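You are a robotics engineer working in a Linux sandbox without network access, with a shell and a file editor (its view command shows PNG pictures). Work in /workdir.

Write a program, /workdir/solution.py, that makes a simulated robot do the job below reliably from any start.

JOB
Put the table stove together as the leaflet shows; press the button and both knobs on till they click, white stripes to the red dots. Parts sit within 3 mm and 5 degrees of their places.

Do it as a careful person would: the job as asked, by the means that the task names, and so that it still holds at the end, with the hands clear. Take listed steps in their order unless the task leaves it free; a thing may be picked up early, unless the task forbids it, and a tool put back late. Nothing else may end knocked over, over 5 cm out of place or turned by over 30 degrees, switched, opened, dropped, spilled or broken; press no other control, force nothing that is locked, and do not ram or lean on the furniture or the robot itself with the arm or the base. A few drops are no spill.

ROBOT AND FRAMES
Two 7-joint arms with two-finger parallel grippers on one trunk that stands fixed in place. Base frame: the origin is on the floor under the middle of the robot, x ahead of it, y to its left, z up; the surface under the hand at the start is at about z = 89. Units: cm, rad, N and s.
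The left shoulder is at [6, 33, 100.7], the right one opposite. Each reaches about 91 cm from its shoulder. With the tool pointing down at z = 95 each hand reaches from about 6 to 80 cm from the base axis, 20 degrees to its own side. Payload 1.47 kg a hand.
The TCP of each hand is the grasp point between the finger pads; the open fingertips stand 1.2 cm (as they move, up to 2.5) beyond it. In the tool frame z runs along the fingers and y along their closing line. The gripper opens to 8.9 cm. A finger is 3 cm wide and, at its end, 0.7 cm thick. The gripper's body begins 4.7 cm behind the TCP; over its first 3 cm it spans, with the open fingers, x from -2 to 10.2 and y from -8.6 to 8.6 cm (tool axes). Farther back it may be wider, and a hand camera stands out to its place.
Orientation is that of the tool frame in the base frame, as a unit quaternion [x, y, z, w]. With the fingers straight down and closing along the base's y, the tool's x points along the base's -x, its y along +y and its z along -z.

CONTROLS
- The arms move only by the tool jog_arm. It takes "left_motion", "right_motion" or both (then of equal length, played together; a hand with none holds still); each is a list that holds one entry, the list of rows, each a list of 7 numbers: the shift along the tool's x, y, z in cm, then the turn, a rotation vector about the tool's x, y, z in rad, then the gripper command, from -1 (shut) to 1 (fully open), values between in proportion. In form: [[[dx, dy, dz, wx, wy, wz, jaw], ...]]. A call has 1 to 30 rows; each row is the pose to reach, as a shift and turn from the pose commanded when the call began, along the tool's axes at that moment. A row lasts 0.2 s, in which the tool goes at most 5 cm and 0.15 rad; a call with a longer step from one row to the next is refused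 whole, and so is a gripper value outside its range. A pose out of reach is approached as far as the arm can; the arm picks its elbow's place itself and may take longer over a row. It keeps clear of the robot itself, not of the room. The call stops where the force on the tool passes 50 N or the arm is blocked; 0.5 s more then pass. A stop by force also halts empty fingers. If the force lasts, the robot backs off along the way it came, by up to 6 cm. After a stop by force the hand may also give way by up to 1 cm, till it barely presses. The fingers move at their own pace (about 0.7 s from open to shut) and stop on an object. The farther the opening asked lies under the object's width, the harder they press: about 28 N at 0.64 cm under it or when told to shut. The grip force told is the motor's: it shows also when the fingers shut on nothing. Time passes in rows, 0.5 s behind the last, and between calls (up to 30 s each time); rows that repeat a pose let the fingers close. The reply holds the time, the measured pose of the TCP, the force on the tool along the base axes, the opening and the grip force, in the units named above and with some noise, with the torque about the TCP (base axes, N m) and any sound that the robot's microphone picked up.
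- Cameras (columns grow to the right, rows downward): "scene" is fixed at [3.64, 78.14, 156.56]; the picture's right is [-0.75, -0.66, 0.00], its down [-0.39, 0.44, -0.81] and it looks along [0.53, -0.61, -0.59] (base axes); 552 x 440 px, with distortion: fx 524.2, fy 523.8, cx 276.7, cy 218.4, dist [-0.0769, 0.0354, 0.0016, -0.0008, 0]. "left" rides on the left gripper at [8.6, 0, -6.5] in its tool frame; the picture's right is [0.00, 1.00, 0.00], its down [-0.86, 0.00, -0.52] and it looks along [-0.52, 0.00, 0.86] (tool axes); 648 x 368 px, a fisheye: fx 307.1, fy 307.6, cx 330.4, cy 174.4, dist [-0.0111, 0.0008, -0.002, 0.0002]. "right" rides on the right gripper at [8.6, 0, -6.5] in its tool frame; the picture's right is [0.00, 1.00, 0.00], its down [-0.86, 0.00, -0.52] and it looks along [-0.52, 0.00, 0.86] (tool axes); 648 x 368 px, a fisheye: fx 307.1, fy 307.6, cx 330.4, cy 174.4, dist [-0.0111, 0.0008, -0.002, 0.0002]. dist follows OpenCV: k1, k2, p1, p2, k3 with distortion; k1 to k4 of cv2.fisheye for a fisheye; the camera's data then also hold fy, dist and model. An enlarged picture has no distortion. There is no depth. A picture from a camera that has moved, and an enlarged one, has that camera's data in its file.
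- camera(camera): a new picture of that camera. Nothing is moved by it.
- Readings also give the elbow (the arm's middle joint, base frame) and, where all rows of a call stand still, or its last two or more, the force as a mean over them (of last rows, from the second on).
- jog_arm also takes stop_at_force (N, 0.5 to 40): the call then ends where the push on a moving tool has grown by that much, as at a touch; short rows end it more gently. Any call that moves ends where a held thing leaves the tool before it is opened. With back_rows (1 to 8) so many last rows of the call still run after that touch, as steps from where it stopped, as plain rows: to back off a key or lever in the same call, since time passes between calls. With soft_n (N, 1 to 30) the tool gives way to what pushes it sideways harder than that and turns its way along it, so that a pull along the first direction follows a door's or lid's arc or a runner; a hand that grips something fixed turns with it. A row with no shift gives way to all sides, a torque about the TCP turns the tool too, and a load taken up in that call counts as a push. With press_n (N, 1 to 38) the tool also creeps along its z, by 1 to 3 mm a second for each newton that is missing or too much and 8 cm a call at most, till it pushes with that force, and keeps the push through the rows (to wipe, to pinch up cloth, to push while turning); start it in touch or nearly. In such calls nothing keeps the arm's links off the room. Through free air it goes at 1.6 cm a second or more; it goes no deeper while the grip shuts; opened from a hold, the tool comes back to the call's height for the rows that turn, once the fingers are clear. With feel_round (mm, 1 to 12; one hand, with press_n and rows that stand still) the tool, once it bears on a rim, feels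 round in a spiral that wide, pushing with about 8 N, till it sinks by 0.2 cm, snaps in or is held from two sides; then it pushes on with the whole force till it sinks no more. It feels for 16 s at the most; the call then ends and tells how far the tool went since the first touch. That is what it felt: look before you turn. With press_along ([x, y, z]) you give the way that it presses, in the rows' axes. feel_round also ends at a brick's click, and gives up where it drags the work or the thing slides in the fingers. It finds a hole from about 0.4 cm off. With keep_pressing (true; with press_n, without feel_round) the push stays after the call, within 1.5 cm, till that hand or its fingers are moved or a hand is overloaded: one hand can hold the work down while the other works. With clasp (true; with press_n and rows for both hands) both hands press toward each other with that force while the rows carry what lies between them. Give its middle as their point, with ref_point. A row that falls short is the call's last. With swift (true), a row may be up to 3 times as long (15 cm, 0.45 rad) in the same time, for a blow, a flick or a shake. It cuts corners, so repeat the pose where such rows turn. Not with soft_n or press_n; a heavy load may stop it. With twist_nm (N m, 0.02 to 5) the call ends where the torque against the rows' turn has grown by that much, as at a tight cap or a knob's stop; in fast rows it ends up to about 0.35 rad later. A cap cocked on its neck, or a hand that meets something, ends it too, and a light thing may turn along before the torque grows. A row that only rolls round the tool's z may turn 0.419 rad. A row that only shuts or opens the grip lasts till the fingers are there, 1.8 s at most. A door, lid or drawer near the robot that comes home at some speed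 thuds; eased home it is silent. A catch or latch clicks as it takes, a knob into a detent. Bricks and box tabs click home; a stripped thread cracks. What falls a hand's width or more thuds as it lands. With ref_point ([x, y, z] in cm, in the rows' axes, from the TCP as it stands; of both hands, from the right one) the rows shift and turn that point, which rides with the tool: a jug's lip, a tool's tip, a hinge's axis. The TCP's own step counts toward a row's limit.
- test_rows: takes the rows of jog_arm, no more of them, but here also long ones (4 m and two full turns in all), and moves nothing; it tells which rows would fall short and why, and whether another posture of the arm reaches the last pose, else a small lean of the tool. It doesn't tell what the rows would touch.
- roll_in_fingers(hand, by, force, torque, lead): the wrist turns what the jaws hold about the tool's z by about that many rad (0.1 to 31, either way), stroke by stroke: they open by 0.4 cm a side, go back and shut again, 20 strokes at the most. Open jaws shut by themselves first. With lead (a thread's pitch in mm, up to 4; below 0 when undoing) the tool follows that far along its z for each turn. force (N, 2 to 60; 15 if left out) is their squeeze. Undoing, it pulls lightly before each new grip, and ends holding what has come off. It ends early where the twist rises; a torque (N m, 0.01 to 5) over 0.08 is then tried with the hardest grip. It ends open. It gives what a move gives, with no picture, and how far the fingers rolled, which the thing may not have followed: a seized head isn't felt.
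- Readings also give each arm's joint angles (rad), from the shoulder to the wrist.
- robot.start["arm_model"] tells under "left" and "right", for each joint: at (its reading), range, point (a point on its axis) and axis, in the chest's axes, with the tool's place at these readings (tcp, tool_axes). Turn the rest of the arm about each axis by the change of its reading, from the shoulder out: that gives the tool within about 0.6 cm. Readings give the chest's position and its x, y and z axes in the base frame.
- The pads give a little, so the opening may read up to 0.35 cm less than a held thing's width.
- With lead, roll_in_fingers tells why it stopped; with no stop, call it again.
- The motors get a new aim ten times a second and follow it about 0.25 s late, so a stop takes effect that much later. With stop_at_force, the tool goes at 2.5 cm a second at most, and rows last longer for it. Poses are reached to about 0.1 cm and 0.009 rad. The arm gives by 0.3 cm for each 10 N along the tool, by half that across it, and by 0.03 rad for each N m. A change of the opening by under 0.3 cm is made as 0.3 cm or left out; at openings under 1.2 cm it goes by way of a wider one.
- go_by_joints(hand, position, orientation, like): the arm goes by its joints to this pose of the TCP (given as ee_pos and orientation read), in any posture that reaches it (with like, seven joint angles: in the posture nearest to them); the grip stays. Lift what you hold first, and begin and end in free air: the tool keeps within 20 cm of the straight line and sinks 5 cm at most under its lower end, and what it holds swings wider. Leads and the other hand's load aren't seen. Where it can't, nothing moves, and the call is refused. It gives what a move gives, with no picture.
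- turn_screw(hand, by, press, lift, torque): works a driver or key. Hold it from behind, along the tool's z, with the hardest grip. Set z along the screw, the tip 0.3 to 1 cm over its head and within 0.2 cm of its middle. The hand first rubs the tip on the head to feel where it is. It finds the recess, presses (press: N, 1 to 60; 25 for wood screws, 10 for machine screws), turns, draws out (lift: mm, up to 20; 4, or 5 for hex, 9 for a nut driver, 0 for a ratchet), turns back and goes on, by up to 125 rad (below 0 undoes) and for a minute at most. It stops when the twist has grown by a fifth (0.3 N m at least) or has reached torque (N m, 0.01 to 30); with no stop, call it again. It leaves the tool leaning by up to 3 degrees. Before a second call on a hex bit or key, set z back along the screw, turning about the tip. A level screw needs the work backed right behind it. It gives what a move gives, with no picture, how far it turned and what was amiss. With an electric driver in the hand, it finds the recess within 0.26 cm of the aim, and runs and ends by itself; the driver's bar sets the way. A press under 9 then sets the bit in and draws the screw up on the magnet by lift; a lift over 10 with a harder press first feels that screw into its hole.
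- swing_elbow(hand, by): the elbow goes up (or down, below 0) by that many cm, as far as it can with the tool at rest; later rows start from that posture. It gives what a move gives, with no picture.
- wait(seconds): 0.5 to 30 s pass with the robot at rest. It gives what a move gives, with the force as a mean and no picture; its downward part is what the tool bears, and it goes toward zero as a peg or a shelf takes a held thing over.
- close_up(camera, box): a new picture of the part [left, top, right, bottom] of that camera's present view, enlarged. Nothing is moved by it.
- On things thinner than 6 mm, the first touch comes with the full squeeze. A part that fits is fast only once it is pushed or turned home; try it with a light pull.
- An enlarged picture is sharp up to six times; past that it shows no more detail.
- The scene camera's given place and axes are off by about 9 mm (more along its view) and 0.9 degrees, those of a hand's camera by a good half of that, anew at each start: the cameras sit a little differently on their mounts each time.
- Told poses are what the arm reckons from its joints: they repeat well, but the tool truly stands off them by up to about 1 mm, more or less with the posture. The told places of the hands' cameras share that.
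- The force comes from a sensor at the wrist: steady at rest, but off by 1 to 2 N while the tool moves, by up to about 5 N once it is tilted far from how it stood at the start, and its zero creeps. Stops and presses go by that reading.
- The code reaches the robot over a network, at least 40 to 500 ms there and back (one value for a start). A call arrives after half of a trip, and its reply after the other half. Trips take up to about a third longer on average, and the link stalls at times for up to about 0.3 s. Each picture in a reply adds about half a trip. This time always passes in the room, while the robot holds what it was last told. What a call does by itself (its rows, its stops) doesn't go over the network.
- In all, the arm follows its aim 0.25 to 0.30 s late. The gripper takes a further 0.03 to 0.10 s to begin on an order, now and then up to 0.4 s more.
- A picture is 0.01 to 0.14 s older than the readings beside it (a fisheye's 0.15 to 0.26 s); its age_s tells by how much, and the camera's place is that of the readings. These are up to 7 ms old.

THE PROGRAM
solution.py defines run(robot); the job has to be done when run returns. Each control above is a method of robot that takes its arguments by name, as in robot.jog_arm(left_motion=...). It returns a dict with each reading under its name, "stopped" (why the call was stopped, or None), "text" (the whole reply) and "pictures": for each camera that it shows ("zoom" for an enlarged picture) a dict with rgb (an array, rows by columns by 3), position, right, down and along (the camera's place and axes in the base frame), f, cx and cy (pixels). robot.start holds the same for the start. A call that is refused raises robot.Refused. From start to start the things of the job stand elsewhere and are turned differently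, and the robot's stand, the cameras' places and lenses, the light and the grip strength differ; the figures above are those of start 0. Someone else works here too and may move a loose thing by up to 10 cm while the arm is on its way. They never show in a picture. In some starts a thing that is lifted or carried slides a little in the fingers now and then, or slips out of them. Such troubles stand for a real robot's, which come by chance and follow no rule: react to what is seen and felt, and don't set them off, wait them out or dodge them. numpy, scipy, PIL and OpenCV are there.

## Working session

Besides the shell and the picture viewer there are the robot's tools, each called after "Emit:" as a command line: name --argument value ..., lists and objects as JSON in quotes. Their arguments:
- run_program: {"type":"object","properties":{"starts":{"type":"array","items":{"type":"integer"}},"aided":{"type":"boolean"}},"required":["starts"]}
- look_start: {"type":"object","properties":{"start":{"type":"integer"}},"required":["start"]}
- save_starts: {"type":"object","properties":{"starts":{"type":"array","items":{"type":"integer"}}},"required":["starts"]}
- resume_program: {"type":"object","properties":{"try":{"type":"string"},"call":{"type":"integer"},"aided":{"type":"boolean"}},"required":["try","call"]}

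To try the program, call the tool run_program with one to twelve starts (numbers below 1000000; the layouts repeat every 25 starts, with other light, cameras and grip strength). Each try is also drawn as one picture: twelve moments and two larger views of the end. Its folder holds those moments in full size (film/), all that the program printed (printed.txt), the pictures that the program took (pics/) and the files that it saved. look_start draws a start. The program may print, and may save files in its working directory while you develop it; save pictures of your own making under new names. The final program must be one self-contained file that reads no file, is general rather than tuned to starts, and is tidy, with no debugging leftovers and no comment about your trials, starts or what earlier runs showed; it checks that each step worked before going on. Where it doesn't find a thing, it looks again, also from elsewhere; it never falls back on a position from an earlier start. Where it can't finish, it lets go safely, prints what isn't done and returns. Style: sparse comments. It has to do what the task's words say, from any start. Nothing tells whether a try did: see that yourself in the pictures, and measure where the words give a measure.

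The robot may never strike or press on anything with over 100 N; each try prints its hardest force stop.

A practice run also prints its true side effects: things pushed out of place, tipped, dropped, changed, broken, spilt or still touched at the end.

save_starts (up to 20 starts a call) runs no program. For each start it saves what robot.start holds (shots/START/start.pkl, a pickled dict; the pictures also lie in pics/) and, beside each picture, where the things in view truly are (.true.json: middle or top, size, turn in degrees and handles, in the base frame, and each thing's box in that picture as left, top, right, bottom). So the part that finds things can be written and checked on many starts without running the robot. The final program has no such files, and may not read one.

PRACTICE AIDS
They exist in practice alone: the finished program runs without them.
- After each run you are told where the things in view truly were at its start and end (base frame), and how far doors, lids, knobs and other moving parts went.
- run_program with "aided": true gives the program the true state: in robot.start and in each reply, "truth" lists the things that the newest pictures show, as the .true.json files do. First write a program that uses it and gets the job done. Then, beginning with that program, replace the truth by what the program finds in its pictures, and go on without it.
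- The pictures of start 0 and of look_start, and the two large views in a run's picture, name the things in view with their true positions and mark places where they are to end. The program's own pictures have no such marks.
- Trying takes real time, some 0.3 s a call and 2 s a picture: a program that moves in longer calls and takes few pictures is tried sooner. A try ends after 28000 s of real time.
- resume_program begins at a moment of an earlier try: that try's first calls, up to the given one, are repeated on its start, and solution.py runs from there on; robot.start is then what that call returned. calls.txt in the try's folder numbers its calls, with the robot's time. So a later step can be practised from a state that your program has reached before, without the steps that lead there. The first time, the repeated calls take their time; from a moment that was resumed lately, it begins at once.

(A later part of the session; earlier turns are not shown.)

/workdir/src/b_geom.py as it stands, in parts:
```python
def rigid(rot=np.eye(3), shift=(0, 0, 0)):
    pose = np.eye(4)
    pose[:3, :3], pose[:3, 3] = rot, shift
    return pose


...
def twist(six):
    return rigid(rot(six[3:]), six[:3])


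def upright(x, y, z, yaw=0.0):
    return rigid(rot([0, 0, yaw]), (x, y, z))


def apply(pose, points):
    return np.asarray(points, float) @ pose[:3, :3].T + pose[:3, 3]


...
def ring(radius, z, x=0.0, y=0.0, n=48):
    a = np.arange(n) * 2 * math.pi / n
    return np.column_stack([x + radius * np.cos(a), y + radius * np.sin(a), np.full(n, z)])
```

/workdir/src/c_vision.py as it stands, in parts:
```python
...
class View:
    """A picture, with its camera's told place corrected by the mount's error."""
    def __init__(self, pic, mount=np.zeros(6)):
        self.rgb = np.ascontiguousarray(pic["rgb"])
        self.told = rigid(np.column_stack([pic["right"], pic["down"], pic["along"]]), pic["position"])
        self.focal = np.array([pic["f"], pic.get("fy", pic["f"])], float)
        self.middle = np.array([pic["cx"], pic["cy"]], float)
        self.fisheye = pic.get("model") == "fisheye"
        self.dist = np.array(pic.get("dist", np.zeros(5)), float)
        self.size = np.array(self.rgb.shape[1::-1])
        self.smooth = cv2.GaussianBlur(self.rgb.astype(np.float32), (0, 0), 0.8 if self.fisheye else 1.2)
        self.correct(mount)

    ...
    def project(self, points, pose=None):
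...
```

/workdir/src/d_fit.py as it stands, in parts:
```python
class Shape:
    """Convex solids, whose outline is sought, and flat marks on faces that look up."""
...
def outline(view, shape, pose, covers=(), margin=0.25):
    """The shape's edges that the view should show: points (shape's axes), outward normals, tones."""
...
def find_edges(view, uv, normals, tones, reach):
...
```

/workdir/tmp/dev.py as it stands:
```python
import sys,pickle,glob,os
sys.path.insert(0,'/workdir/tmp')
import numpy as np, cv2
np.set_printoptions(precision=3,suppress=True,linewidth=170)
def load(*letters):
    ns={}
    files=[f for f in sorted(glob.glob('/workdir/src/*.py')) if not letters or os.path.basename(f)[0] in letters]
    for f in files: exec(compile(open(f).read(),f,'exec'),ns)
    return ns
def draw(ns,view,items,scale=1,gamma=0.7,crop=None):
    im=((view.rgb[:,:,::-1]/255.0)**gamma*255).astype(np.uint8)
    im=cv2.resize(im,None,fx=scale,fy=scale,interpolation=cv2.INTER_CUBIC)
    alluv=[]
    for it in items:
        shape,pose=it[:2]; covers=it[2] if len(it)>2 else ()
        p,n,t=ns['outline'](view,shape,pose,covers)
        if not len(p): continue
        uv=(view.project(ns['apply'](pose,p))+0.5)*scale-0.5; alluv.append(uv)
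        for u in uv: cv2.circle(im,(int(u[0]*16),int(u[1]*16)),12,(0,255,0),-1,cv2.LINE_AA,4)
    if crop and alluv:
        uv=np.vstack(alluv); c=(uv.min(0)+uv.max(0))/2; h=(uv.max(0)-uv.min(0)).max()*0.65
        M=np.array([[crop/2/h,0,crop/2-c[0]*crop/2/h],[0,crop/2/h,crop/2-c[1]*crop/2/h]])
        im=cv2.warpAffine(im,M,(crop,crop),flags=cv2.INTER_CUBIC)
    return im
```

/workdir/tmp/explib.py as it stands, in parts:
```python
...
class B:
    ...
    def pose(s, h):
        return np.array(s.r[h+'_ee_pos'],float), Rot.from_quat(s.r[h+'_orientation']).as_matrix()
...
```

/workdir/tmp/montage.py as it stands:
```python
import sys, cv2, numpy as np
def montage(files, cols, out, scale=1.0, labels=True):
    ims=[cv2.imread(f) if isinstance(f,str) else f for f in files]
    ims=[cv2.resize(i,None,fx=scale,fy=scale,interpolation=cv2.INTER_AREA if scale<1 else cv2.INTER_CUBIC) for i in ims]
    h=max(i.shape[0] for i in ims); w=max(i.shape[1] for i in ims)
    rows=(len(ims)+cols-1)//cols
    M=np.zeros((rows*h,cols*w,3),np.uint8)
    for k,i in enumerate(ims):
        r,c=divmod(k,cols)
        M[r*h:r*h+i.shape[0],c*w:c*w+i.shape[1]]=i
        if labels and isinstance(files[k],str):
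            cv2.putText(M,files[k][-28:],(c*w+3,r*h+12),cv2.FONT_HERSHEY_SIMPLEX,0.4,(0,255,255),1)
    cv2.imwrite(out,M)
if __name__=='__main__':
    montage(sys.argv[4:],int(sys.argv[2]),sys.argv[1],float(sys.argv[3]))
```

```bash
cd /workdir/tmp; cat > ba3.py <<'E'
from dev import *
ns=load('a','b','c','d'); globals().update(ns)
from scipy.optimize import least_squares
from scipy.spatial import cKDTree
from montage import montage
L=pickle.load(open('/workdir/runs/005_start0/log.pkl','rb'))+[p for p in pickle.load(open('/workdir/runs/003_start0/log.pkl','rb'))]
def ok(p):
    n=p['name']
    return n[:3] in('lst','rst') or n[:2]=='st' or n[:4]=='near' or n[1:] in('boss','bossz','peg','pegz','shaft','shaftz')
pics=[p for p in L if ok(p)]
G=dict(by=9.8,dr=5.95,s=6.8,sr=0.88,sh=0.6,dx=-10.05,dy=5.39,rr=0.42,kx=-12.4,py=14.04,pr=0.29,ph=0.8,px=-12.4,ky=5.39,kh=0.85,b0=2.05,b1=1.5,bh=1.2,hole=0.75)
names=list(G); g0=np.array(list(G.values()))
def cyl(r,z0,z1,x,y,c=0.08): return np.vstack([ring(r,z0,x,y),ring(r,z1-c,x,y),ring(r-c,z1,x,y)])
def stove(g):
    by,dr,s,sr,sh,dx,dy,rr,kx,py,pr,ph,px,ky,kh,b0,b1,bh,hole=g
    solids=[cyl(sr,0,sh,a*s,k*by+b*s,0.05) for k in(1,-1) for a in(1,-1) for b in (1,-1)]
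    marks=[(ring(dr,0.0,0,k*by,96),'dark') for k in(1,-1)]+[(ring(rr,0,dx,k*dy),'red') for k in (1,-1)]
    return Shape(solids,marks)
def peg(g):
    by,dr,s,sr,sh,dx,dy,rr,kx,py,pr,ph,px,ky,kh,b0,b1,bh,hole=g
    return Shape([cyl(pr,0,ph,px,py,0.1)])
def shafts(g):
    by,dr,s,sr,sh,dx,dy,rr,kx,py,pr,ph,px,ky,kh,b0,b1,bh,hole=g
    return Shape([cyl(pr,0,kh,kx,k*ky,0.1) for k in (1,-1)],tone='brass')
def boss(g):
    by,dr,s,sr,sh,dx,dy,rr,kx,py,pr,ph,px,ky,kh,b0,b1,bh,hole=g
    return Shape([cyl(b0,0,bh,0,by,0.2),cyl(b1,0,bh,0,-by,0.2)],tone='light')
def fingers(p):
    T=rigid(p['pose'][1],p['pose'][0])
    return [apply(T,np.array([[x,k*y,z] for x in(-1.8,1.8) for y,z in ((3.9,1.6),(5.7,1.6),(3.9,-4),(7.4,-4))])) for k in(1,-1)]
M={'left':np.array([-0.19,0.177,0.469,-0.01,-0.009,-0.002]),'right':np.array([-0.306,-0.028,-0.63,0.004,0.004,-0.001])}
S0=np.array([56.6,8.57,95,-0.017])
views=[View(p,M[p['hand']]) for p in pics]
g=g0.copy(); S=S0.copy(); E=np.zeros((len(pics),6)); mm=np.concatenate([M['left'],M['right']])
def campose(i,mm,E): 
    k=0 if pics[i]['hand']=='left' else 6
    return views[i].told@twist(mm[k:k+6])@twist(E[i])
from scipy.sparse import lil_matrix
for it in range(5):
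    obs=[]
    for i,(p,v) in enumerate(zip(pics,views)):
        v.pose=campose(i,mm,E); v.eye=v.pose[:3,3]
        for mk in (stove,shafts,peg,boss):
            sh=mk(g); P,N,T=outline(v,sh,upright(*S),fingers(p))
            if not len(P): continue
            uv=v.project(apply(upright(*S),P)); off,w=find_edges(v,uv,N,T,[14,10,6,4,4][it] if not v.fisheye else [4,3,3,3,3][it])
            idx=cKDTree(sh.points).query(P)[1]
            obs.append((i,mk,P-sh.points[idx],idx,N,(uv*N).sum(1)+off,w*(0.2 if v.fisheye else 1)))
    n=len(g)
    def res(x):
        gg=x[:n]; V={mk:mk(gg).points for mk in(stove,shafts,peg,boss)}
        T=upright(*x[n:n+4]); m=x[n+4:n+16]; EE=x[n+16:].reshape(-1,6)
        out=[]; C=[campose(i,m,EE) for i in range(len(pics))]
        for i,mk,d,idx,N,t,w in obs:
            out.append(((views[i].project(apply(T,V[mk][idx]+d),C[i])*N).sum(1)-t)*np.sqrt(w))
        return np.concatenate(out)
    x=np.concatenate([g,S,mm,E.ravel()])
    r0=res(x); J=np.column_stack([(res(x+1e-5*np.eye(len(x))[k])-r0)/1e-5 for k in range(len(x))])
    xp=np.concatenate([g0,S0,np.zeros(12),np.zeros(E.size)]); sp=np.concatenate([np.full(n,0.5),[5,5,0.02,1],np.tile([1,1,1,.02,.02,.02],2),np.tile([.03,.03,.03,.001,.001,.001],len(pics))])
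    dx=np.zeros(len(x))
    for k in range(10):
        r=r0+J@dx; w=1/(1+(r/[2,1,.6,.4,.4][it])**2)
        dx=-np.linalg.solve(J.T@(J*w[:,None])+np.diag(1/sp**2),J.T@(w*r0)+(x-xp)/sp**2)
    x+=dx; g=x[:n]; S=x[n:n+4]; mm=x[n+4:n+16]; E=x[n+16:].reshape(-1,6)
    print(it,np.median(np.abs(r0+J@dx)).round(3),dict(zip(names,g.round(3).tolist())))
print(S,mm.round(4)); 
for p,e in zip(pics,E): print(p['name'],e.round(4))
pickle.dump((g,S,mm),open('ba3.pkl','wb'))
for i,v in enumerate(views): v.pose=campose(i,mm,E); v.eye=v.pose[:3,3]
ims=[draw(ns,views[i],[(mk(g),upright(*S),fingers(pics[i])) for mk in(stove,shafts,peg,boss)]) for i in range(len(pics)) if pics[i]['name'] in('rbossz','lpegz','lshaftz')]
montage(ims,3,'/workdir/tmp/m.png')
E
time python3 ba3.py
```

```text
0 0.113 {'by': 9.797, 'dr': 5.969, 's': 6.79, 'sr': 0.895, 'sh': 0.593, 'dx': -10.037, 'dy': 5.398, 'rr': 0.427, 'kx': -12.391, 'py': 13.971, 'pr': 0.288, 'ph': 0.817, 'px': -12.389, 'ky': 5.392, 'kh': 0.795, 'b0': 2.077, 'b1': 1.544, 'bh': 1.242, 'hole': 0.75}
1 0.099 {'by': 9.797, 'dr': 5.97, 's': 6.791, 'sr': 0.895, 'sh': 0.596, 'dx': -10.032, 'dy': 5.395, 'rr': 0.434, 'kx': -12.389, 'py': 13.972, 'pr': 0.292, 'ph': 0.812, 'px': -12.39, 'ky': 5.39, 'kh': 0.808, 'b0': 2.089, 'b1': 1.58, 'bh': 1.215, 'hole': 0.75}
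2 0.096 {'by': 9.797, 'dr': 5.97, 's': 6.791, 'sr': 0.894, 'sh': 0.598, 'dx': -10.029, 'dy': 5.394, 'rr': 0.434, 'kx': -12.387, 'py': 13.972, 'pr': 0.292, 'ph': 0.812, 'px': -12.391, 'ky': 5.39, 'kh': 0.809, 'b0': 2.093, 'b1': 1.59, 'bh': 1.207, 'hole': 0.75}
3 0.093 {'by': 9.797, 'dr': 5.97, 's': 6.791, 'sr': 0.894, 'sh': 0.598, 'dx': -10.028, 'dy': 5.394, 'rr': 0.433, 'kx': -12.387, 'py': 13.973, 'pr': 0.293, 'ph': 0.811, 'px': -12.392, 'ky': 5.39, 'kh': 0.81, 'b0': 2.094, 'b1': 1.592, 'bh': 1.207, 'hole': 0.75}
4 0.093 {'by': 9.797, 'dr': 5.97, 's': 6.791, 'sr': 0.894, 'sh': 0.598, 'dx': -10.028, 'dy': 5.394, 'rr': 0.433, 'kx': -12.387, 'py': 13.973, 'pr': 0.293, 'ph': 0.811, 'px': -12.392, 'ky': 5.39, 'kh': 0.81, 'b0': 2.094, 'b1': 1.592, 'bh': 1.207, 'hole': 0.75}
[56.59   8.574 95.    -0.02 ] [-0.219  0.19   0.448 -0.009 -0.009  0.001 -0.325 -0.042 -0.673  0.004  0.003  0.002]
lst0 [ 0.007  0.014 -0.003 -0.001  0.    -0.   ]
lst1 [ 0.011  0.024  0.003 -0.001  0.    -0.   ]
lst2 [ 0.004 -0.009 -0.008  0.     0.     0.   ]
lst3 [ 0.005 -0.002 -0.013  0.     0.    -0.   ]
lboss [ 0.017  0.001  0.003 -0.     0.     0.   ]
lbossz [ 0.004 -0.013  0.026  0.001  0.     0.   ]
lpeg [ 0.007  0.003  0.018  0.     0.    -0.   ]
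lpegz [-0.028 -0.019  0.025  0.001 -0.001  0.001]
lshaft [ 0.005 -0.012 -0.015  0.    -0.    -0.   ]
lshaftz [-0.035 -0.035 -0.016  0.    -0.001  0.   ]
rst0 [ 0.019 -0.015 -0.002  0.     0.001 -0.   ]
rst1 [-0.009  0.007 -0.01  -0.    -0.    -0.   ]
rst2 [-0.009  0.001 -0.006 -0.    -0.     0.   ]
rst3 [-0.01   0.024 -0.012 -0.001 -0.     0.   ]
rboss [-0.003  0.026 -0.007 -0.001 -0.    -0.   ]
rbossz [-0.017 -0.004  0.012  0.    -0.001 -0.   ]
st0 [ 0.009 -0.009 -0.008  0.     0.    -0.   ]
st1 [ 0.014  0.009 -0.01  -0.     0.     0.   ]
st2 [ 0.01   0.019 -0.008 -0.001  0.     0.   ]
st3 [ 0.004  0.012 -0.002 -0.     0.    -0.   ]
near0 [ 0.007 -0.001  0.005 -0.     0.    -0.   ]
nearz0 [ 0.001 -0.019  0.019  0.001 -0.    -0.   ]
near1 [ 0.002 -0.011 -0.01   0.001  0.    -0.001]
nearz1 [-0.012 -0.003  0.001  0.     0.    -0.   ]
near2 [ 0.065  0.003 -0.01   0.     0.001  0.   ]
nearz2 [ 0.02  -0.008  0.024  0.001  0.     0.001]
near3 [ 0.031  0.016 -0.006 -0.     0.001  0.   ]
nearz3 [ 0.006  0.004  0.03   0.    -0.     0.   ]
near4 [ 0.    -0.001 -0.002 -0.     0.    -0.   ]
nearz4 [-0.028 -0.031  0.007  0.001 -0.001  0.   ]
near5 [ 0.007  0.009 -0.006 -0.     0.    -0.   ]
nearz5 [-0.027 -0.008  0.009  0.    -0.001 -0.   ]
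near6 [ 0.003 -0.005 -0.002  0.    -0.    -0.   ]
nearz6 [-0.022 -0.017  0.015  0.    -0.    -0.   ]
near7 [ 0.011  0.013 -0.003 -0.     0.    -0.   ]
nearz7 [-0.022 -0.    -0.005  0.    -0.001  0.   ]
near8 [-0.05   0.    -0.01  -0.    -0.001  0.001]
nearz8 [-0.003 -0.01  -0.003  0.    -0.    -0.   ]
lst0 [ 0.016  0.006 -0.003 -0.     0.001  0.   ]
lst1 [ 0.013  0.004 -0.008 -0.     0.001  0.   ]
lst2 [-0.024  0.049  0.003 -0.002 -0.001  0.   ]
lst3 [-0.002 -0.011 -0.011  0.    -0.    -0.   ]
real	0m13.738s
user	0m15.812s
sys	0m0.659s
```

View /workdir/tmp/m.png

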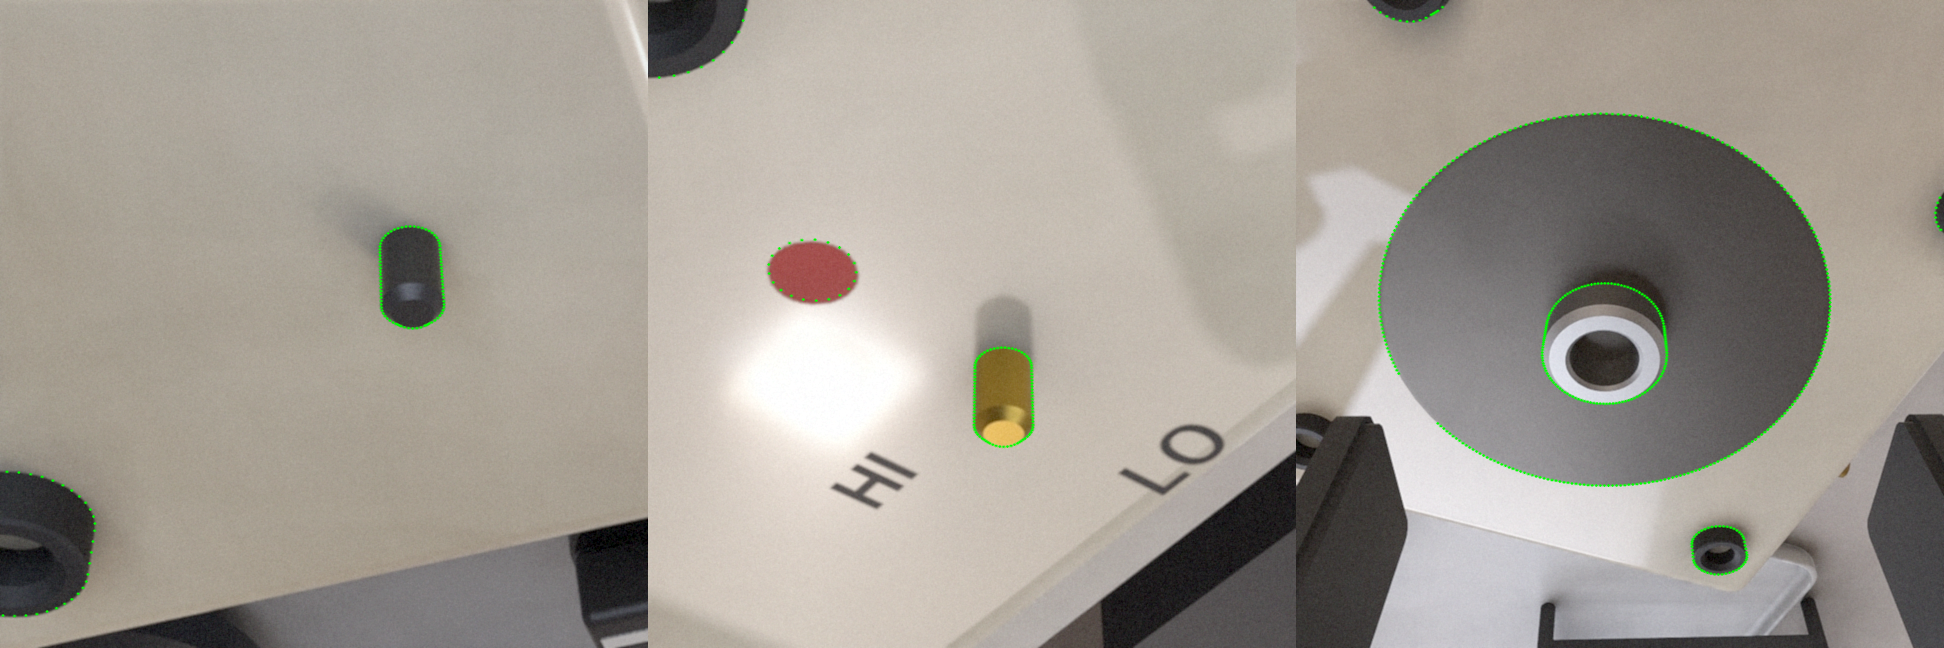

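```bash
cd /workdir
cd tmp; cat > ba4.py <<'E'
from dev import *
ns=load('a','b','c','d'); globals().update(ns)
L=pickle.load(open('/workdir/runs/005_start0/log.pkl','rb'))+[p for p in pickle.load(open('/workdir/runs/003_start0/log.pkl','rb'))]
g,S,mm=pickle.load(open('ba3.pkl','rb'))
def cyl(r,z0,z1,x,y,c=0.08): return np.vstack([ring(r,z0,x,y),ring(r,z1-c,x,y),ring(r-c,z1,x,y)])
solids=[cyl(.9,0,.6,a*6.8,k*9.8+b*6.8,0.05) for k in(1,-1) for a in(1,-1) for b in (1,-1)]+[cyl(.3,0,.8,-12.4,14,.1)]
ST=Shape(solids,[(ring(5.985,0.02,0,k*9.8,96),'dark') for k in(1,-1)]+[(ring(.44,0.02,-10,k*5.4),'red') for k in (1,-1)])
def fingers(p):
    T=rigid(p['pose'][1],p['pose'][0])
    return [apply(T,np.array([[x,k*y,z] for x in(-1.8,1.8) for y,z in ((3.9,1.6),(5.7,1.6),(3.9,-4),(7.4,-4))])) for k in(1,-1)]
for a,b in zip(L,L[1:]):
    if b['name'].replace('z','')==a['name'] and (a['name'][:4]=='near' or a['name'][1:] in('boss','peg','shaft')):
        m=mm[:6] if a['hand']=='left' else mm[6:]
        va,vb=View(a,m),View(b,m)
        f=fit([va],ST,upright(*S),[1,1,1,.02,.02,.02],fingers(a),reach=0.3)
        P,N,T=outline(vb,ST,f.pose,fingers(b)); uv=vb.project(apply(f.pose,P)); off,w=find_edges(vb,uv,N,T,6)
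        ok=w>0.5; d=np.linalg.lstsq(N[ok],off[ok],rcond=None)[0]
        print(b['name'],'zoom',round(vb.focal[0]/307.1,2),'shift px',d.round(2),'in fisheye px',(d*307.1/vb.focal[0]).round(2),ok.sum(),'res',np.std(off[ok]-N[ok]@d).round(2),'bias',np.mean(off[ok]-N[ok]@d).round(2), 'dpos',(va.eye-vb.eye).round(3))
E
python3 ba4.py
```

```text
lbossz zoom 2.04 shift px [0.47 1.6 ] in fisheye px [0.23 0.78] 344 res 0.46 bias 0.07 dpos [-0.01 -0.   -0.01]
lpegz zoom 4.95 shift px [3.11 2.13] in fisheye px [0.63 0.43] 52 res 0.72 bias -0.28 dpos [-0.01 -0.    0.  ]
lshaftz zoom 4.95 shift px [4.16 3.74] in fisheye px [0.84 0.75] 19 res 1.31 bias -0.67 dpos [-0.  0.  0.]
rbossz zoom 2.04 shift px [1.08 2.27] in fisheye px [0.53 1.12] 344 res 0.34 bias 0.01 dpos [-0. -0. -0.]
nearz0 zoom 1.97 shift px [0.27 1.28] in fisheye px [0.14 0.65] 397 res 0.3 bias -0.1 dpos [ 0.   -0.   -0.01]
nearz1 zoom 1.97 shift px [ 0.48 -0.64] in fisheye px [ 0.24 -0.32] 340 res 0.47 bias 0.14 dpos [ 0.   -0.    0.01]
nearz2 zoom 2.2 shift px [4.14 0.68] in fisheye px [1.88 0.31] 291 res 0.47 bias 0.07 dpos [0. 0. 0.]
nearz3 zoom 2.19 shift px [2.77 0.89] in fisheye px [1.26 0.4 ] 294 res 0.39 bias 0.07 dpos [-0.    0.01  0.  ]
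nearz4 zoom 3.82 shift px [3.17 1.25] in fisheye px [0.83 0.33] 38 res 1.04 bias -0.66 dpos [-0.01 -0.   -0.01]
nearz5 zoom 3.82 shift px [3.73 1.27] in fisheye px [0.98 0.33] 58 res 1.22 bias -0.12 dpos [ 0. -0.  0.]
nearz6 zoom 3.84 shift px [ 1.93 -0.27] in fisheye px [ 0.5  -0.07] 34 res 1.1 bias -0.65 dpos [-0.    0.01  0.  ]
nearz7 zoom 3.82 shift px [4.47 0.35] in fisheye px [1.17 0.09] 36 res 1.11 bias -0.82 dpos [0.01 0.   0.  ]
nearz8 zoom 4.4 shift px [-5.45  2.9 ] in fisheye px [-1.24  0.66] 33 res 0.51 bias -0.56 dpos [-0.02  0.01 -0.  ]
```

```bash
cd /workdir/tmp; cat > ba5.py <<'E'
from dev import *
ns=load('a','b','c','d'); globals().update(ns)
L=pickle.load(open('/workdir/runs/005_start0/log.pkl','rb'))+[p for p in pickle.load(open('/workdir/runs/003_start0/log.pkl','rb'))]
g,S,mm=pickle.load(open('ba3.pkl','rb'))
def cyl(r,z0,z1,x,y,c=0.08): return np.vstack([ring(r,z0,x,y),ring(r,z1-c,x,y),ring(r-c,z1,x,y)])
solids=[cyl(.9,0,.6,a*6.8,k*9.8+b*6.8,0.05) for k in(1,-1) for a in(1,-1) for b in (1,-1)]+[cyl(.3,0,.8,-12.4,14,.1)]
ST=Shape(solids,[(ring(5.985,0.02,0,k*9.8,96),'dark') for k in(1,-1)]+[(ring(.44,0.02,-10,k*5.4),'red') for k in (1,-1)])
SH=Shape([cyl(.3,0,.8,-12.4,k*5.4,0.1) for k in (1,-1)],tone='brass')
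def fingers(p):
    T=rigid(p['pose'][1],p['pose'][0])
    return [apply(T,np.array([[x,k*y,z] for x in(-1.8,1.8) for y,z in ((3.9,1.6),(5.7,1.6),(3.9,-4),(7.4,-4))])) for k in(1,-1)]
def ok(p):
    n=p['name']
    return n[:3] in('lst','rst') or n[:2]=='st' or n[:4]=='near' or n[1:] in('boss','bossz','peg','pegz','shaft','shaftz')
for hand in ('left','right'):
  pics=[p for p in L if ok(p) and p['hand']==hand]
  m0=mm[:6] if hand=='left' else mm[6:]
  views=[View(p,m0) for p in pics]; grp=np.cumsum([v.fisheye for v in views])-1; ng=grp.max()+1
  base=[(v.focal.copy(),v.middle.copy(),v.dist.copy()) for v in views]
  def setv(x):
    for i,v in enumerate(views):
        f,c,d=base[i]
        if v.fisheye: v.focal=f+x[0]+np.array([0,x[1]]); v.middle=c+x[2:4]; v.dist=d+np.array([x[4],x[5],0,0])
        else: v.focal=f*(1+x[6]); v.middle=c+x[7:9]
        v.pose=v.told@twist(x[9:15])@twist(x[19+6*grp[i]:][:6]); v.eye=v.pose[:3,3]
  xp=np.concatenate([np.zeros(15),S,np.zeros(6*ng)]); x=xp.copy(); x[9:15]=m0
  sp=np.concatenate([[3,1,3,3,.02,.01,.01,2,2],[1,1,1,.02,.02,.02],[5,5,.02,1],np.tile([.03,.03,.03,.001,.001,.001],ng)])
  for it in range(5):
    setv(x); obs=[]
    for i,(p,v) in enumerate(zip(pics,views)):
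        for sh in (ST,SH):
            T=upright(*x[15:19]); P,N,Tn=outline(v,sh,T,fingers(p))
            if not len(P): continue
            uv=v.project(apply(T,P)); off,w=find_edges(v,uv,N,Tn,[10,6,4,4,4][it] if not v.fisheye else 3)
            obs.append((i,P,N,(uv*N).sum(1)+off,w))
    def res(x):
        setv(x); T=upright(*x[15:19])
        return np.concatenate([((views[i].project(apply(T,P))*N).sum(1)-t)*np.sqrt(w) for i,P,N,t,w in obs])
    r0=res(x); J=np.column_stack([(res(x+1e-5*np.eye(len(x))[k])-r0)/1e-5 for k in range(len(x))])
    dx=np.zeros(len(x))
    for k in range(10):
        r=r0+J@dx; w=1/(1+(r/[2,1,.6,.4,.4][it])**2)
        H=J.T@(J*w[:,None])+np.diag(1/sp**2)
        dx=-np.linalg.solve(H,J.T@(w*r0)+(x-xp)/sp**2)
    x+=dx
  print(hand,np.median(np.abs(r0+J@dx)).round(3),'fish',x[:6].round(4),'zoom',x[6:9].round(4),'mount',x[9:15].round(4),x[15:19])
  print('  sd',np.sqrt(np.diag(np.linalg.inv(H)))[:15].round(4))
  print('  E rms',np.sqrt((x[19:].reshape(-1,6)**2).mean(0)).round(4))
E
python3 ba5.py; cd ..; python3 - <<'E'
import pickle
for s in range(12):
    d=pickle.load(open(f'shots/{s}/start.pkl','rb'))
    print([ (p['f'],p['fy'],p['cx'],p['cy'],p['dist'].tolist()) for p in (d['pictures']['left'],d['pictures']['scene'])])
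E
```

```text
left 0.238 fish [-1.325 -0.399 -0.694 -0.792  0.003 -0.002] zoom [-0.004 -0.945 -0.422] mount [-0.225  0.211  0.491 -0.007 -0.01   0.001] [56.593  8.588 95.    -0.019]
  sd [0.489 0.205 0.201 0.182 0.003 0.002 0.002 0.56  0.499 0.024 0.026 0.041 0.001 0.001 0.002]
  E rms [0.013 0.018 0.013 0.001 0.001 0.   ]
right 0.213 fish [-0.582 -0.211 -0.785 -0.356 -0.001  0.002] zoom [-0.002 -0.368  0.215] mount [-0.329 -0.031 -0.671  0.005  0.001  0.002] [56.611  8.569 95.    -0.019]
  sd [0.344 0.135 0.118 0.129 0.002 0.002 0.001 0.317 0.353 0.014 0.018 0.03  0.001 0.001 0.001]
  E rms [0.018 0.014 0.01  0.001 0.001 0.001]
[(307.1, 307.6, 330.4, 174.4, [-0.0111, 0.0008, -0.002, 0.0002]), (524.2, 523.8, 276.7, 218.4, [-0.0769, 0.0354, 0.0016, -0.0008, 0.0])]
[(307.1, 307.6, 330.4, 174.4, [-0.0111, 0.0008, -0.002, 0.0002]), (502.8, 502.4, 276.7, 218.4, [-0.0769, 0.0354, 0.0016, -0.0008, 0.0])]
[(307.1, 307.6, 330.4, 174.4, [-0.0111, 0.0008, -0.002, 0.0002]), (499.0, 498.6, 276.7, 218.4, [-0.0769, 0.0354, 0.0016, -0.0008, 0.0])]
[(307.1, 307.6, 330.4, 174.4, [-0.0111, 0.0008, -0.002, 0.0002]), (415.0, 414.7, 276.7, 218.4, [-0.0769, 0.0354, 0.0016, -0.0008, 0.0])]
[(307.1, 307.6, 330.4, 174.4, [-0.0111, 0.0008, -0.002, 0.0002]), (440.3, 440.0, 276.7, 218.4, [-0.0769, 0.0354, 0.0016, -0.0008, 0.0])]
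[(307.1, 307.6, 330.4, 174.4, [-0.0111, 0.0008, -0.002, 0.0002]), (430.3, 429.9, 276.7, 218.4, [-0.0769, 0.0354, 0.0016, -0.0008, 0.0])]
[(307.1, 307.6, 330.4, 174.4, [-0.0111, 0.0008, -0.002, 0.0002]), (431.6, 431.3, 276.7, 218.4, [-0.0769, 0.0354, 0.0016, -0.0008, 0.0])]
[(307.1, 307.6, 330.4, 174.4, [-0.0111, 0.0008, -0.002, 0.0002]), (455.1, 454.7, 276.7, 218.4, [-0.0769, 0.0354, 0.0016, -0.0008, 0.0])]
[(307.1, 307.6, 330.4, 174.4, [-0.0111, 0.0008, -0.002, 0.0002]), (451.5, 451.1, 276.7, 218.4, [-0.0769, 0.0354, 0.0016, -0.0008, 0.0])]
[(307.1, 307.6, 330.4, 174.4, [-0.0111, 0.0008, -0.002, 0.0002]), (417.0, 416.6, 276.7, 218.4, [-0.0769, 0.0354, 0.0016, -0.0008, 0.0])]
[(307.1, 307.6, 330.4, 174.4, [-0.0111, 0.0008, -0.002, 0.0002]), (497.9, 497.5, 276.7, 218.4, [-0.0769, 0.0354, 0.0016, -0.0008, 0.0])]
[(307.1, 307.6, 330.4, 174.4, [-0.0111, 0.0008, -0.002, 0.0002]), (417.4, 417.0, 276.7, 218.4, [-0.0769, 0.0354, 0.0016, -0.0008, 0.0])]
```

```bash
cd /workdir; sed -i 's/self.middle = np.array(\[pic\["cx"\], pic\["cy"\]\], float)/self.middle = np.array([pic["cx"], pic["cy"]], float) - 0.5/' src/c_vision.py; cd tmp; cat > ba6.py <<'E'
from dev import *
ns=load('a','b','c','d'); globals().update(ns)
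from scipy.spatial import cKDTree
from montage import montage
D={p['name']:p for p in pickle.load(open('/workdir/runs/005_start0/log.pkl','rb'))}
M={'left':np.array([-0.225,0.211,0.491,-0.007,-0.01,0.001]),'right':np.array([-0.329,-0.031,-0.671,0.005,0.001,0.002])}
def lathe(*prof,x=0,y=0,n=48): return np.vstack([ring(r,z,x,y,n) for r,z in prof])
def box(x0,x1,y0,y1,z0,z1,c):
    out=[]
    for k in range(3):
        d=[c,c,c]; d[k]=0
        out+=[[x,y,z] for x in(x0+d[0],x1-d[0]) for y in (y0+d[1],y1-d[1]) for z in (z0+d[2],z1-d[2])]
    return np.array(out)
def fingers(p):
    T=rigid(p['pose'][1],p['pose'][0])
    return [apply(T,np.array([[x,k*y,z] for x in(-1.8,1.8) for y,z in ((3.9,1.6),(5.7,1.6),(3.9,-4),(7.4,-4))])) for k in(1,-1)]
def run(mk,G,names,pose,free=(1,1,0.05,0,0,0),reach=(14,10,7,5,4,4)):
    keys=list(G); g0=np.array(list(G.values()),float); n=len(g0)
    pics=[D[k] for k in names]; views=[View(p,M[p['hand']]) for p in pics]
    f=fit(views,mk(**G),pose,np.array(free)*[1,1,0,1,1,1],reach=0.4); pose=f.pose
    x=np.concatenate([g0,np.zeros(6),np.zeros(2*len(views))]); xp=x.copy()
    sp=np.concatenate([np.full(n,0.2),np.maximum(free,1e-6),np.full(2*len(views),0.02)])
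    def cam(x,i): return views[i].pose@twist([*x[n+6+2*i:][:2],0,0,0,0])
    base=[v.pose.copy() for v in views]
    for it,rc in enumerate(reach):
        sh=mk(*x[:n]); T=pose@twist(x[n:n+6]); obs=[]
        for i,v in enumerate(views):
            P,N,Tn=outline(v,sh,T,fingers(pics[i])); uv=v.project(apply(T,P),cam(x,i)); off,w=find_edges(v,uv,N,Tn,rc)
            idx=cKDTree(sh.points).query(P)[1]
            obs.append((i,P-sh.points[idx],idx,N,(uv*N).sum(1)+off,w))
        def res(x):
            V=mk(*x[:n]).points; T=pose@twist(x[n:n+6])
            return np.concatenate([((views[i].project(apply(T,V[idx]+d),cam(x,i))*N).sum(1)-t)*np.sqrt(w) for i,d,idx,N,t,w in obs])
        r0=res(x); J=np.column_stack([(res(x+1e-5*np.eye(len(x))[k])-r0)/1e-5 for k in range(len(x))]); dx=np.zeros(len(x))
        for k in range(10):
            r=r0+J@dx; w=1/(1+(r/(rc/6))**2)
            H=J.T@(J*w[:,None])+np.diag(1/sp**2); dx=-np.linalg.solve(H,J.T@(w*r0)+(x-xp)/sp**2)
        x=x+dx
    T=pose@twist(x[n:n+6])
    print(mk.__name__,np.median(np.abs(r0+J@dx)).round(2),dict(zip(keys,x[:n].round(3).tolist())),T[:3,3],Rotation.from_matrix(T[:3,:3]).as_rotvec())
    for i,v in enumerate(views): v.pose=cam(x,i)
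    return [draw(ns,v,[(mk(*x[:n]),T,fingers(p))],gamma=0.55,crop=c) for v,p,c in zip(views,pics,[480]*9)]
def tube(r,z,rf,ri): return Shape([lathe((r,z),(r,2.16),(r-0.04,2.2)),lathe((rf-0.08,0),(rf,0.08),(rf,z))],[(ring(ri,2.2),'steel')],'brass')
def crown(r,ri,rj,c): return Shape([lathe((r,0),(r,3-c),(r-c,3))],[(ring(ri,3),'steel'),(ring(rj,2.9),'steel')],'steel')
def lid(r,z,c,ch,rs): return Shape([lathe((r,z),(r,1.5-ch),(r-c,1.5)),lathe((rs-0.1,0),(rs,0.1),(rs,z))],[(ring(r-c,1.5),'steel')])
def button(r,c,ch): return Shape([lathe((r,0),(r,1.5-ch),(r-c,1.5))],tone='red')
def knob(r,h,l,w,s0,s1,sw): return Shape([lathe((r,0),(r,h-0.1),(r-0.1,h)),box(-l,l,-w,w,h-0.2,2.4,0.12)],[(np.array([[s0,-sw,2.41],[s1,-sw,2.41],[s1,sw,2.41],[s0,sw,2.41]]),'light')])
def grate(s,lr,lh,bw,b0,b1,a0,a1,aw,az,pw,p0,p1):
    S=[]
    one=[lathe((lr-0.1,0),(lr,0.1),(lr,lh-0.08),(lr-0.08,lh),x=s,y=s,n=16),box(s-bw,s+bw,-s,s,b0,b1,0.06),box(a0,a1,-aw,aw,az,5.2,0.06),box(p0,p1,-pw,pw,b1-0.1,az+0.1,0.06)]
    for k in range(4): S+=[apply(upright(0,0,0,k*np.pi/2),o) for o in one]
    return Shape(S)
ims=[]
ims+=run(tube,dict(r=1.1,z=1.0,rf=0.75,ri=0.7),['La0z','Lb0z','Lc0z'],upright(44.4,46.5,89.4))[2:]
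ims+=run(crown,dict(r=2.7,ri=2.25,rj=2.13,c=0.06),['La2z','Lb2z','Lc2z'],upright(51.9,45.7,89.4),reach=(7,5,4,4))[:1]
ims+=run(crown,dict(r=2.15,ri=1.74,rj=1.63,c=0.06),['Ra2z','Rc2z'],upright(49.5,-19.2,89.4),reach=(7,5,4,4))[1:]
run(lid,dict(r=2.9,z=0.5,c=0.3,ch=0.3,rs=2.1),['La3z','Lb3z'],upright(55.1,36.6,89.4))
ims+=run(lid,dict(r=2.35,z=0.5,c=0.3,ch=0.3,rs=1.6),['Ra3z','Rc3z','Rc1z'],upright(49.5,-28.8,89.4))[2:]
ims+=run(button,dict(r=.9,c=0.25,ch=0.25),['Ra1z','Rc1z'],upright(42,-23.7,89.4))[1:]
ims+=run(knob,dict(r=1.7,h=1.0,l=1.65,w=0.55,s0=0.35,s1=1.5,sw=0.12),['La1z','Lb1z'],upright(44.4,35.5,89.4),free=(1,1,.05,0,0,.1))[:1]
ims+=run(grate,dict(s=6.8,lr=0.4,lh=3.6,bw=0.3,b0=2.7,b1=3.5,a0=2.6,a1=7.1,aw=0.25,az=4.2,pw=0.25,p0=6.4,p1=7.1),['Lg0z','Lg1z','Lg2z'],upright(72,43.6,89.2,np.radians(166)),free=(1,1,.2,.05,.05,.1),reach=(8,7,6,5,4,4,4))[::2]
montage(ims,4,'m.png')
E
time python3 ba6.py
```

```text
tube 0.31 {'r': 1.193, 'z': 1.19, 'rf': 0.826, 'ri': 0.746} [44.412 46.492 89.423] [-0.  0.  0.]
crown 0.26 {'r': 2.788, 'ri': 2.271, 'rj': 2.145, 'c': 0.036} [51.883 45.714 89.403] [-0. -0. -0.]
crown 0.27 {'r': 2.245, 'ri': 1.777, 'rj': 1.651, 'c': 0.052} [ 49.475 -19.209  89.417] [ 0.  0. -0.]
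lid 0.22 {'r': 2.89, 'z': 1.28, 'c': 0.301, 'ch': 0.209, 'rs': 2.1} [55.044 36.616 89.424] [-0.  0. -0.]
lid 0.16 {'r': 2.344, 'z': 0.585, 'c': 0.295, 'ch': 0.198, 'rs': 1.555} [ 49.498 -28.792  89.432] [-0.  0. -0.]
button 0.12 {'r': 0.898, 'c': 0.197, 'ch': 0.194} [ 42.009 -23.706  89.391] [ 0.  0. -0.]
knob 0.19 {'r': 1.695, 'h': 1.107, 'l': 1.572, 'w': 0.57, 's0': 0.19, 's1': 1.404, 'sw': 0.139} [44.328 35.445 89.448] [-0.    -0.    -0.003]
grate 0.22 {'s': 6.787, 'lr': 0.384, 'lh': 2.927, 'bw': 0.226, 'b0': 2.7, 'b1': 3.417, 'a0': 2.625, 'a1': 7.049, 'aw': 0.282, 'az': 4.258, 'pw': 0.29, 'p0': 6.087, 'p1': 6.415} [71.916 43.543 89.178] [0.021 0.018 2.894]
real	0m2.171s
user	0m2.456s
sys	0m0.197s
```

View /workdir/tmp/m.png

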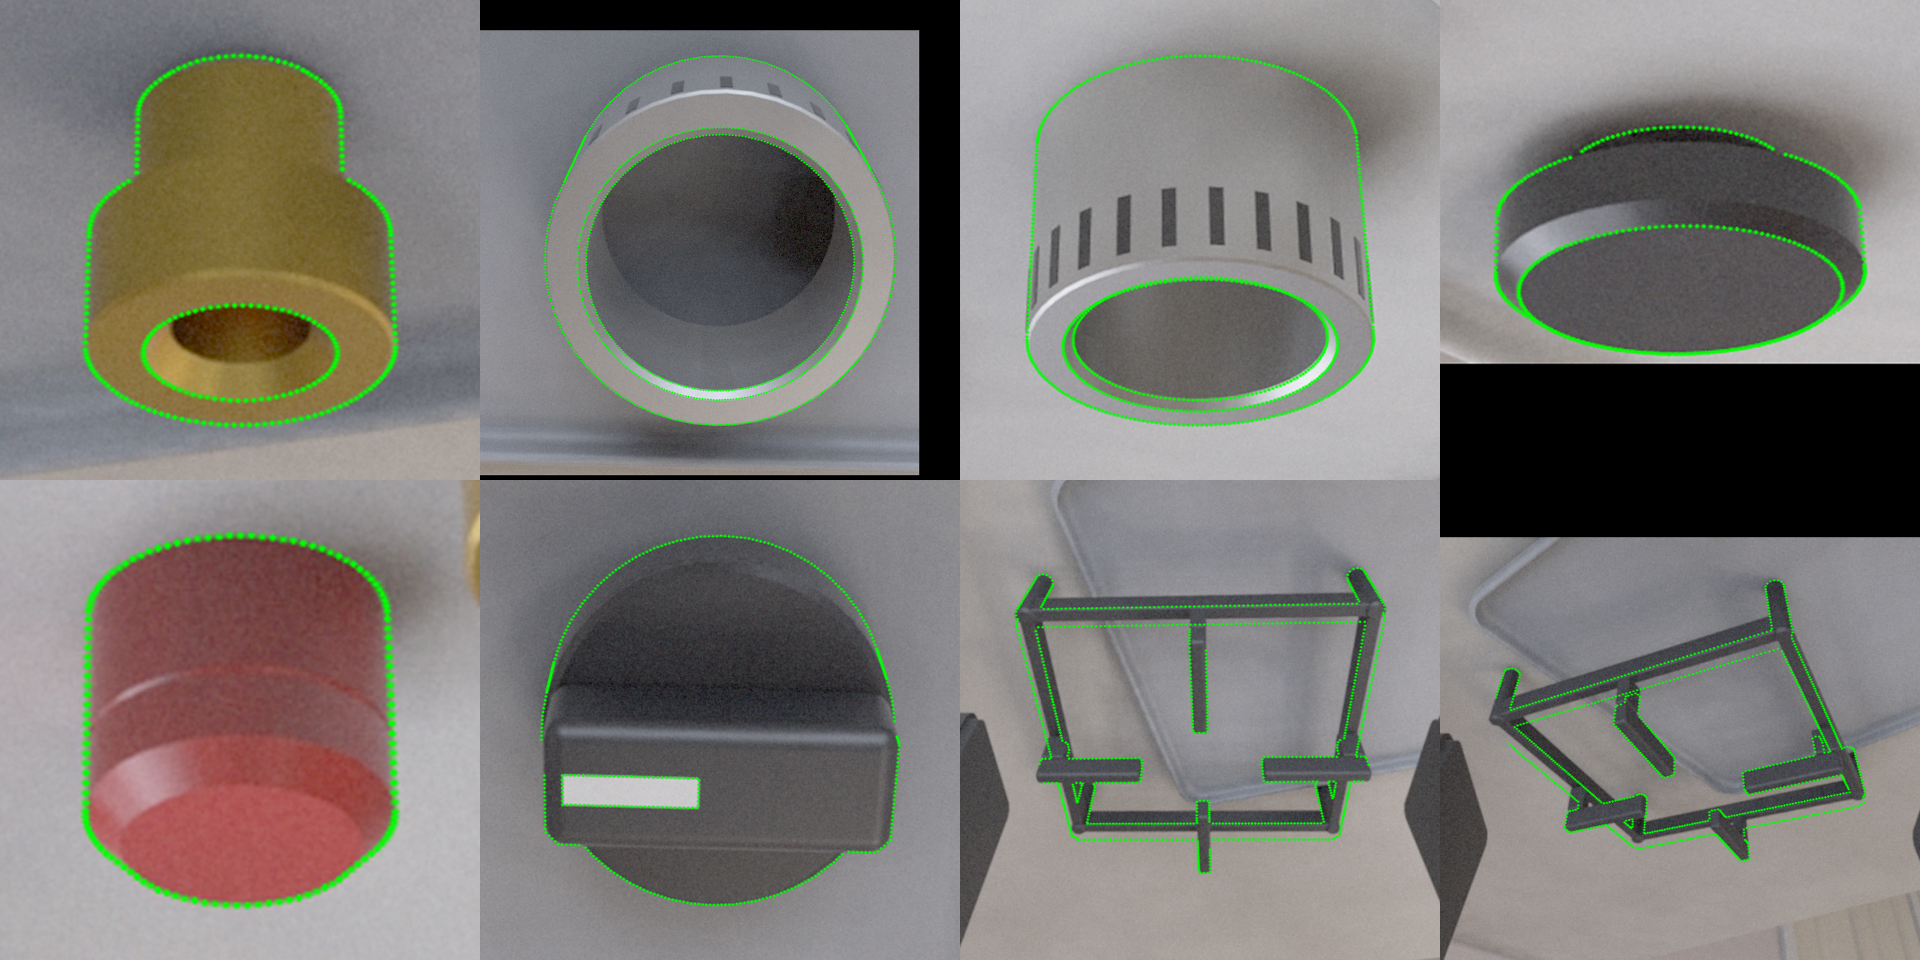

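```bash
cd /workdir/tmp; python3 - <<'E'
s=open('ba6.py').read()
i=s.index('ims=[]')
s=s[:i]+'''
ims=run(grate,dict(s=6.8,lr=0.4,lh=2.9,bw=0.3,b0=2.0,b1=2.8,a0=2.6,a1=7.1,aw=0.3,az=4.2,pw=0.3,p0=6.5,p1=7.1),['Lg0z','Lg1z','Lg2z'],upright(71.92,43.54,89.18,2.894)@twist([0,0,0,-.012,-.014,0]),free=(1,1,.2,.05,.05,.1),reach=(8,7,6,5,4,4,4))
montage(ims,3,'m.png',1.3)
'''
open('ba7.py','w').write(s)
E
python3 ba7.py
```

```text
grate 0.35 {'s': 6.782, 'lr': 0.379, 'lh': 3.021, 'bw': 0.4, 'b0': 2.057, 'b1': 2.831, 'a0': 2.623, 'a1': 7.062, 'aw': 0.283, 'az': 4.262, 'pw': 0.285, 'p0': 6.658, 'p1': 6.935} [71.911 43.533 89.188] [0.024 0.021 2.894]
```

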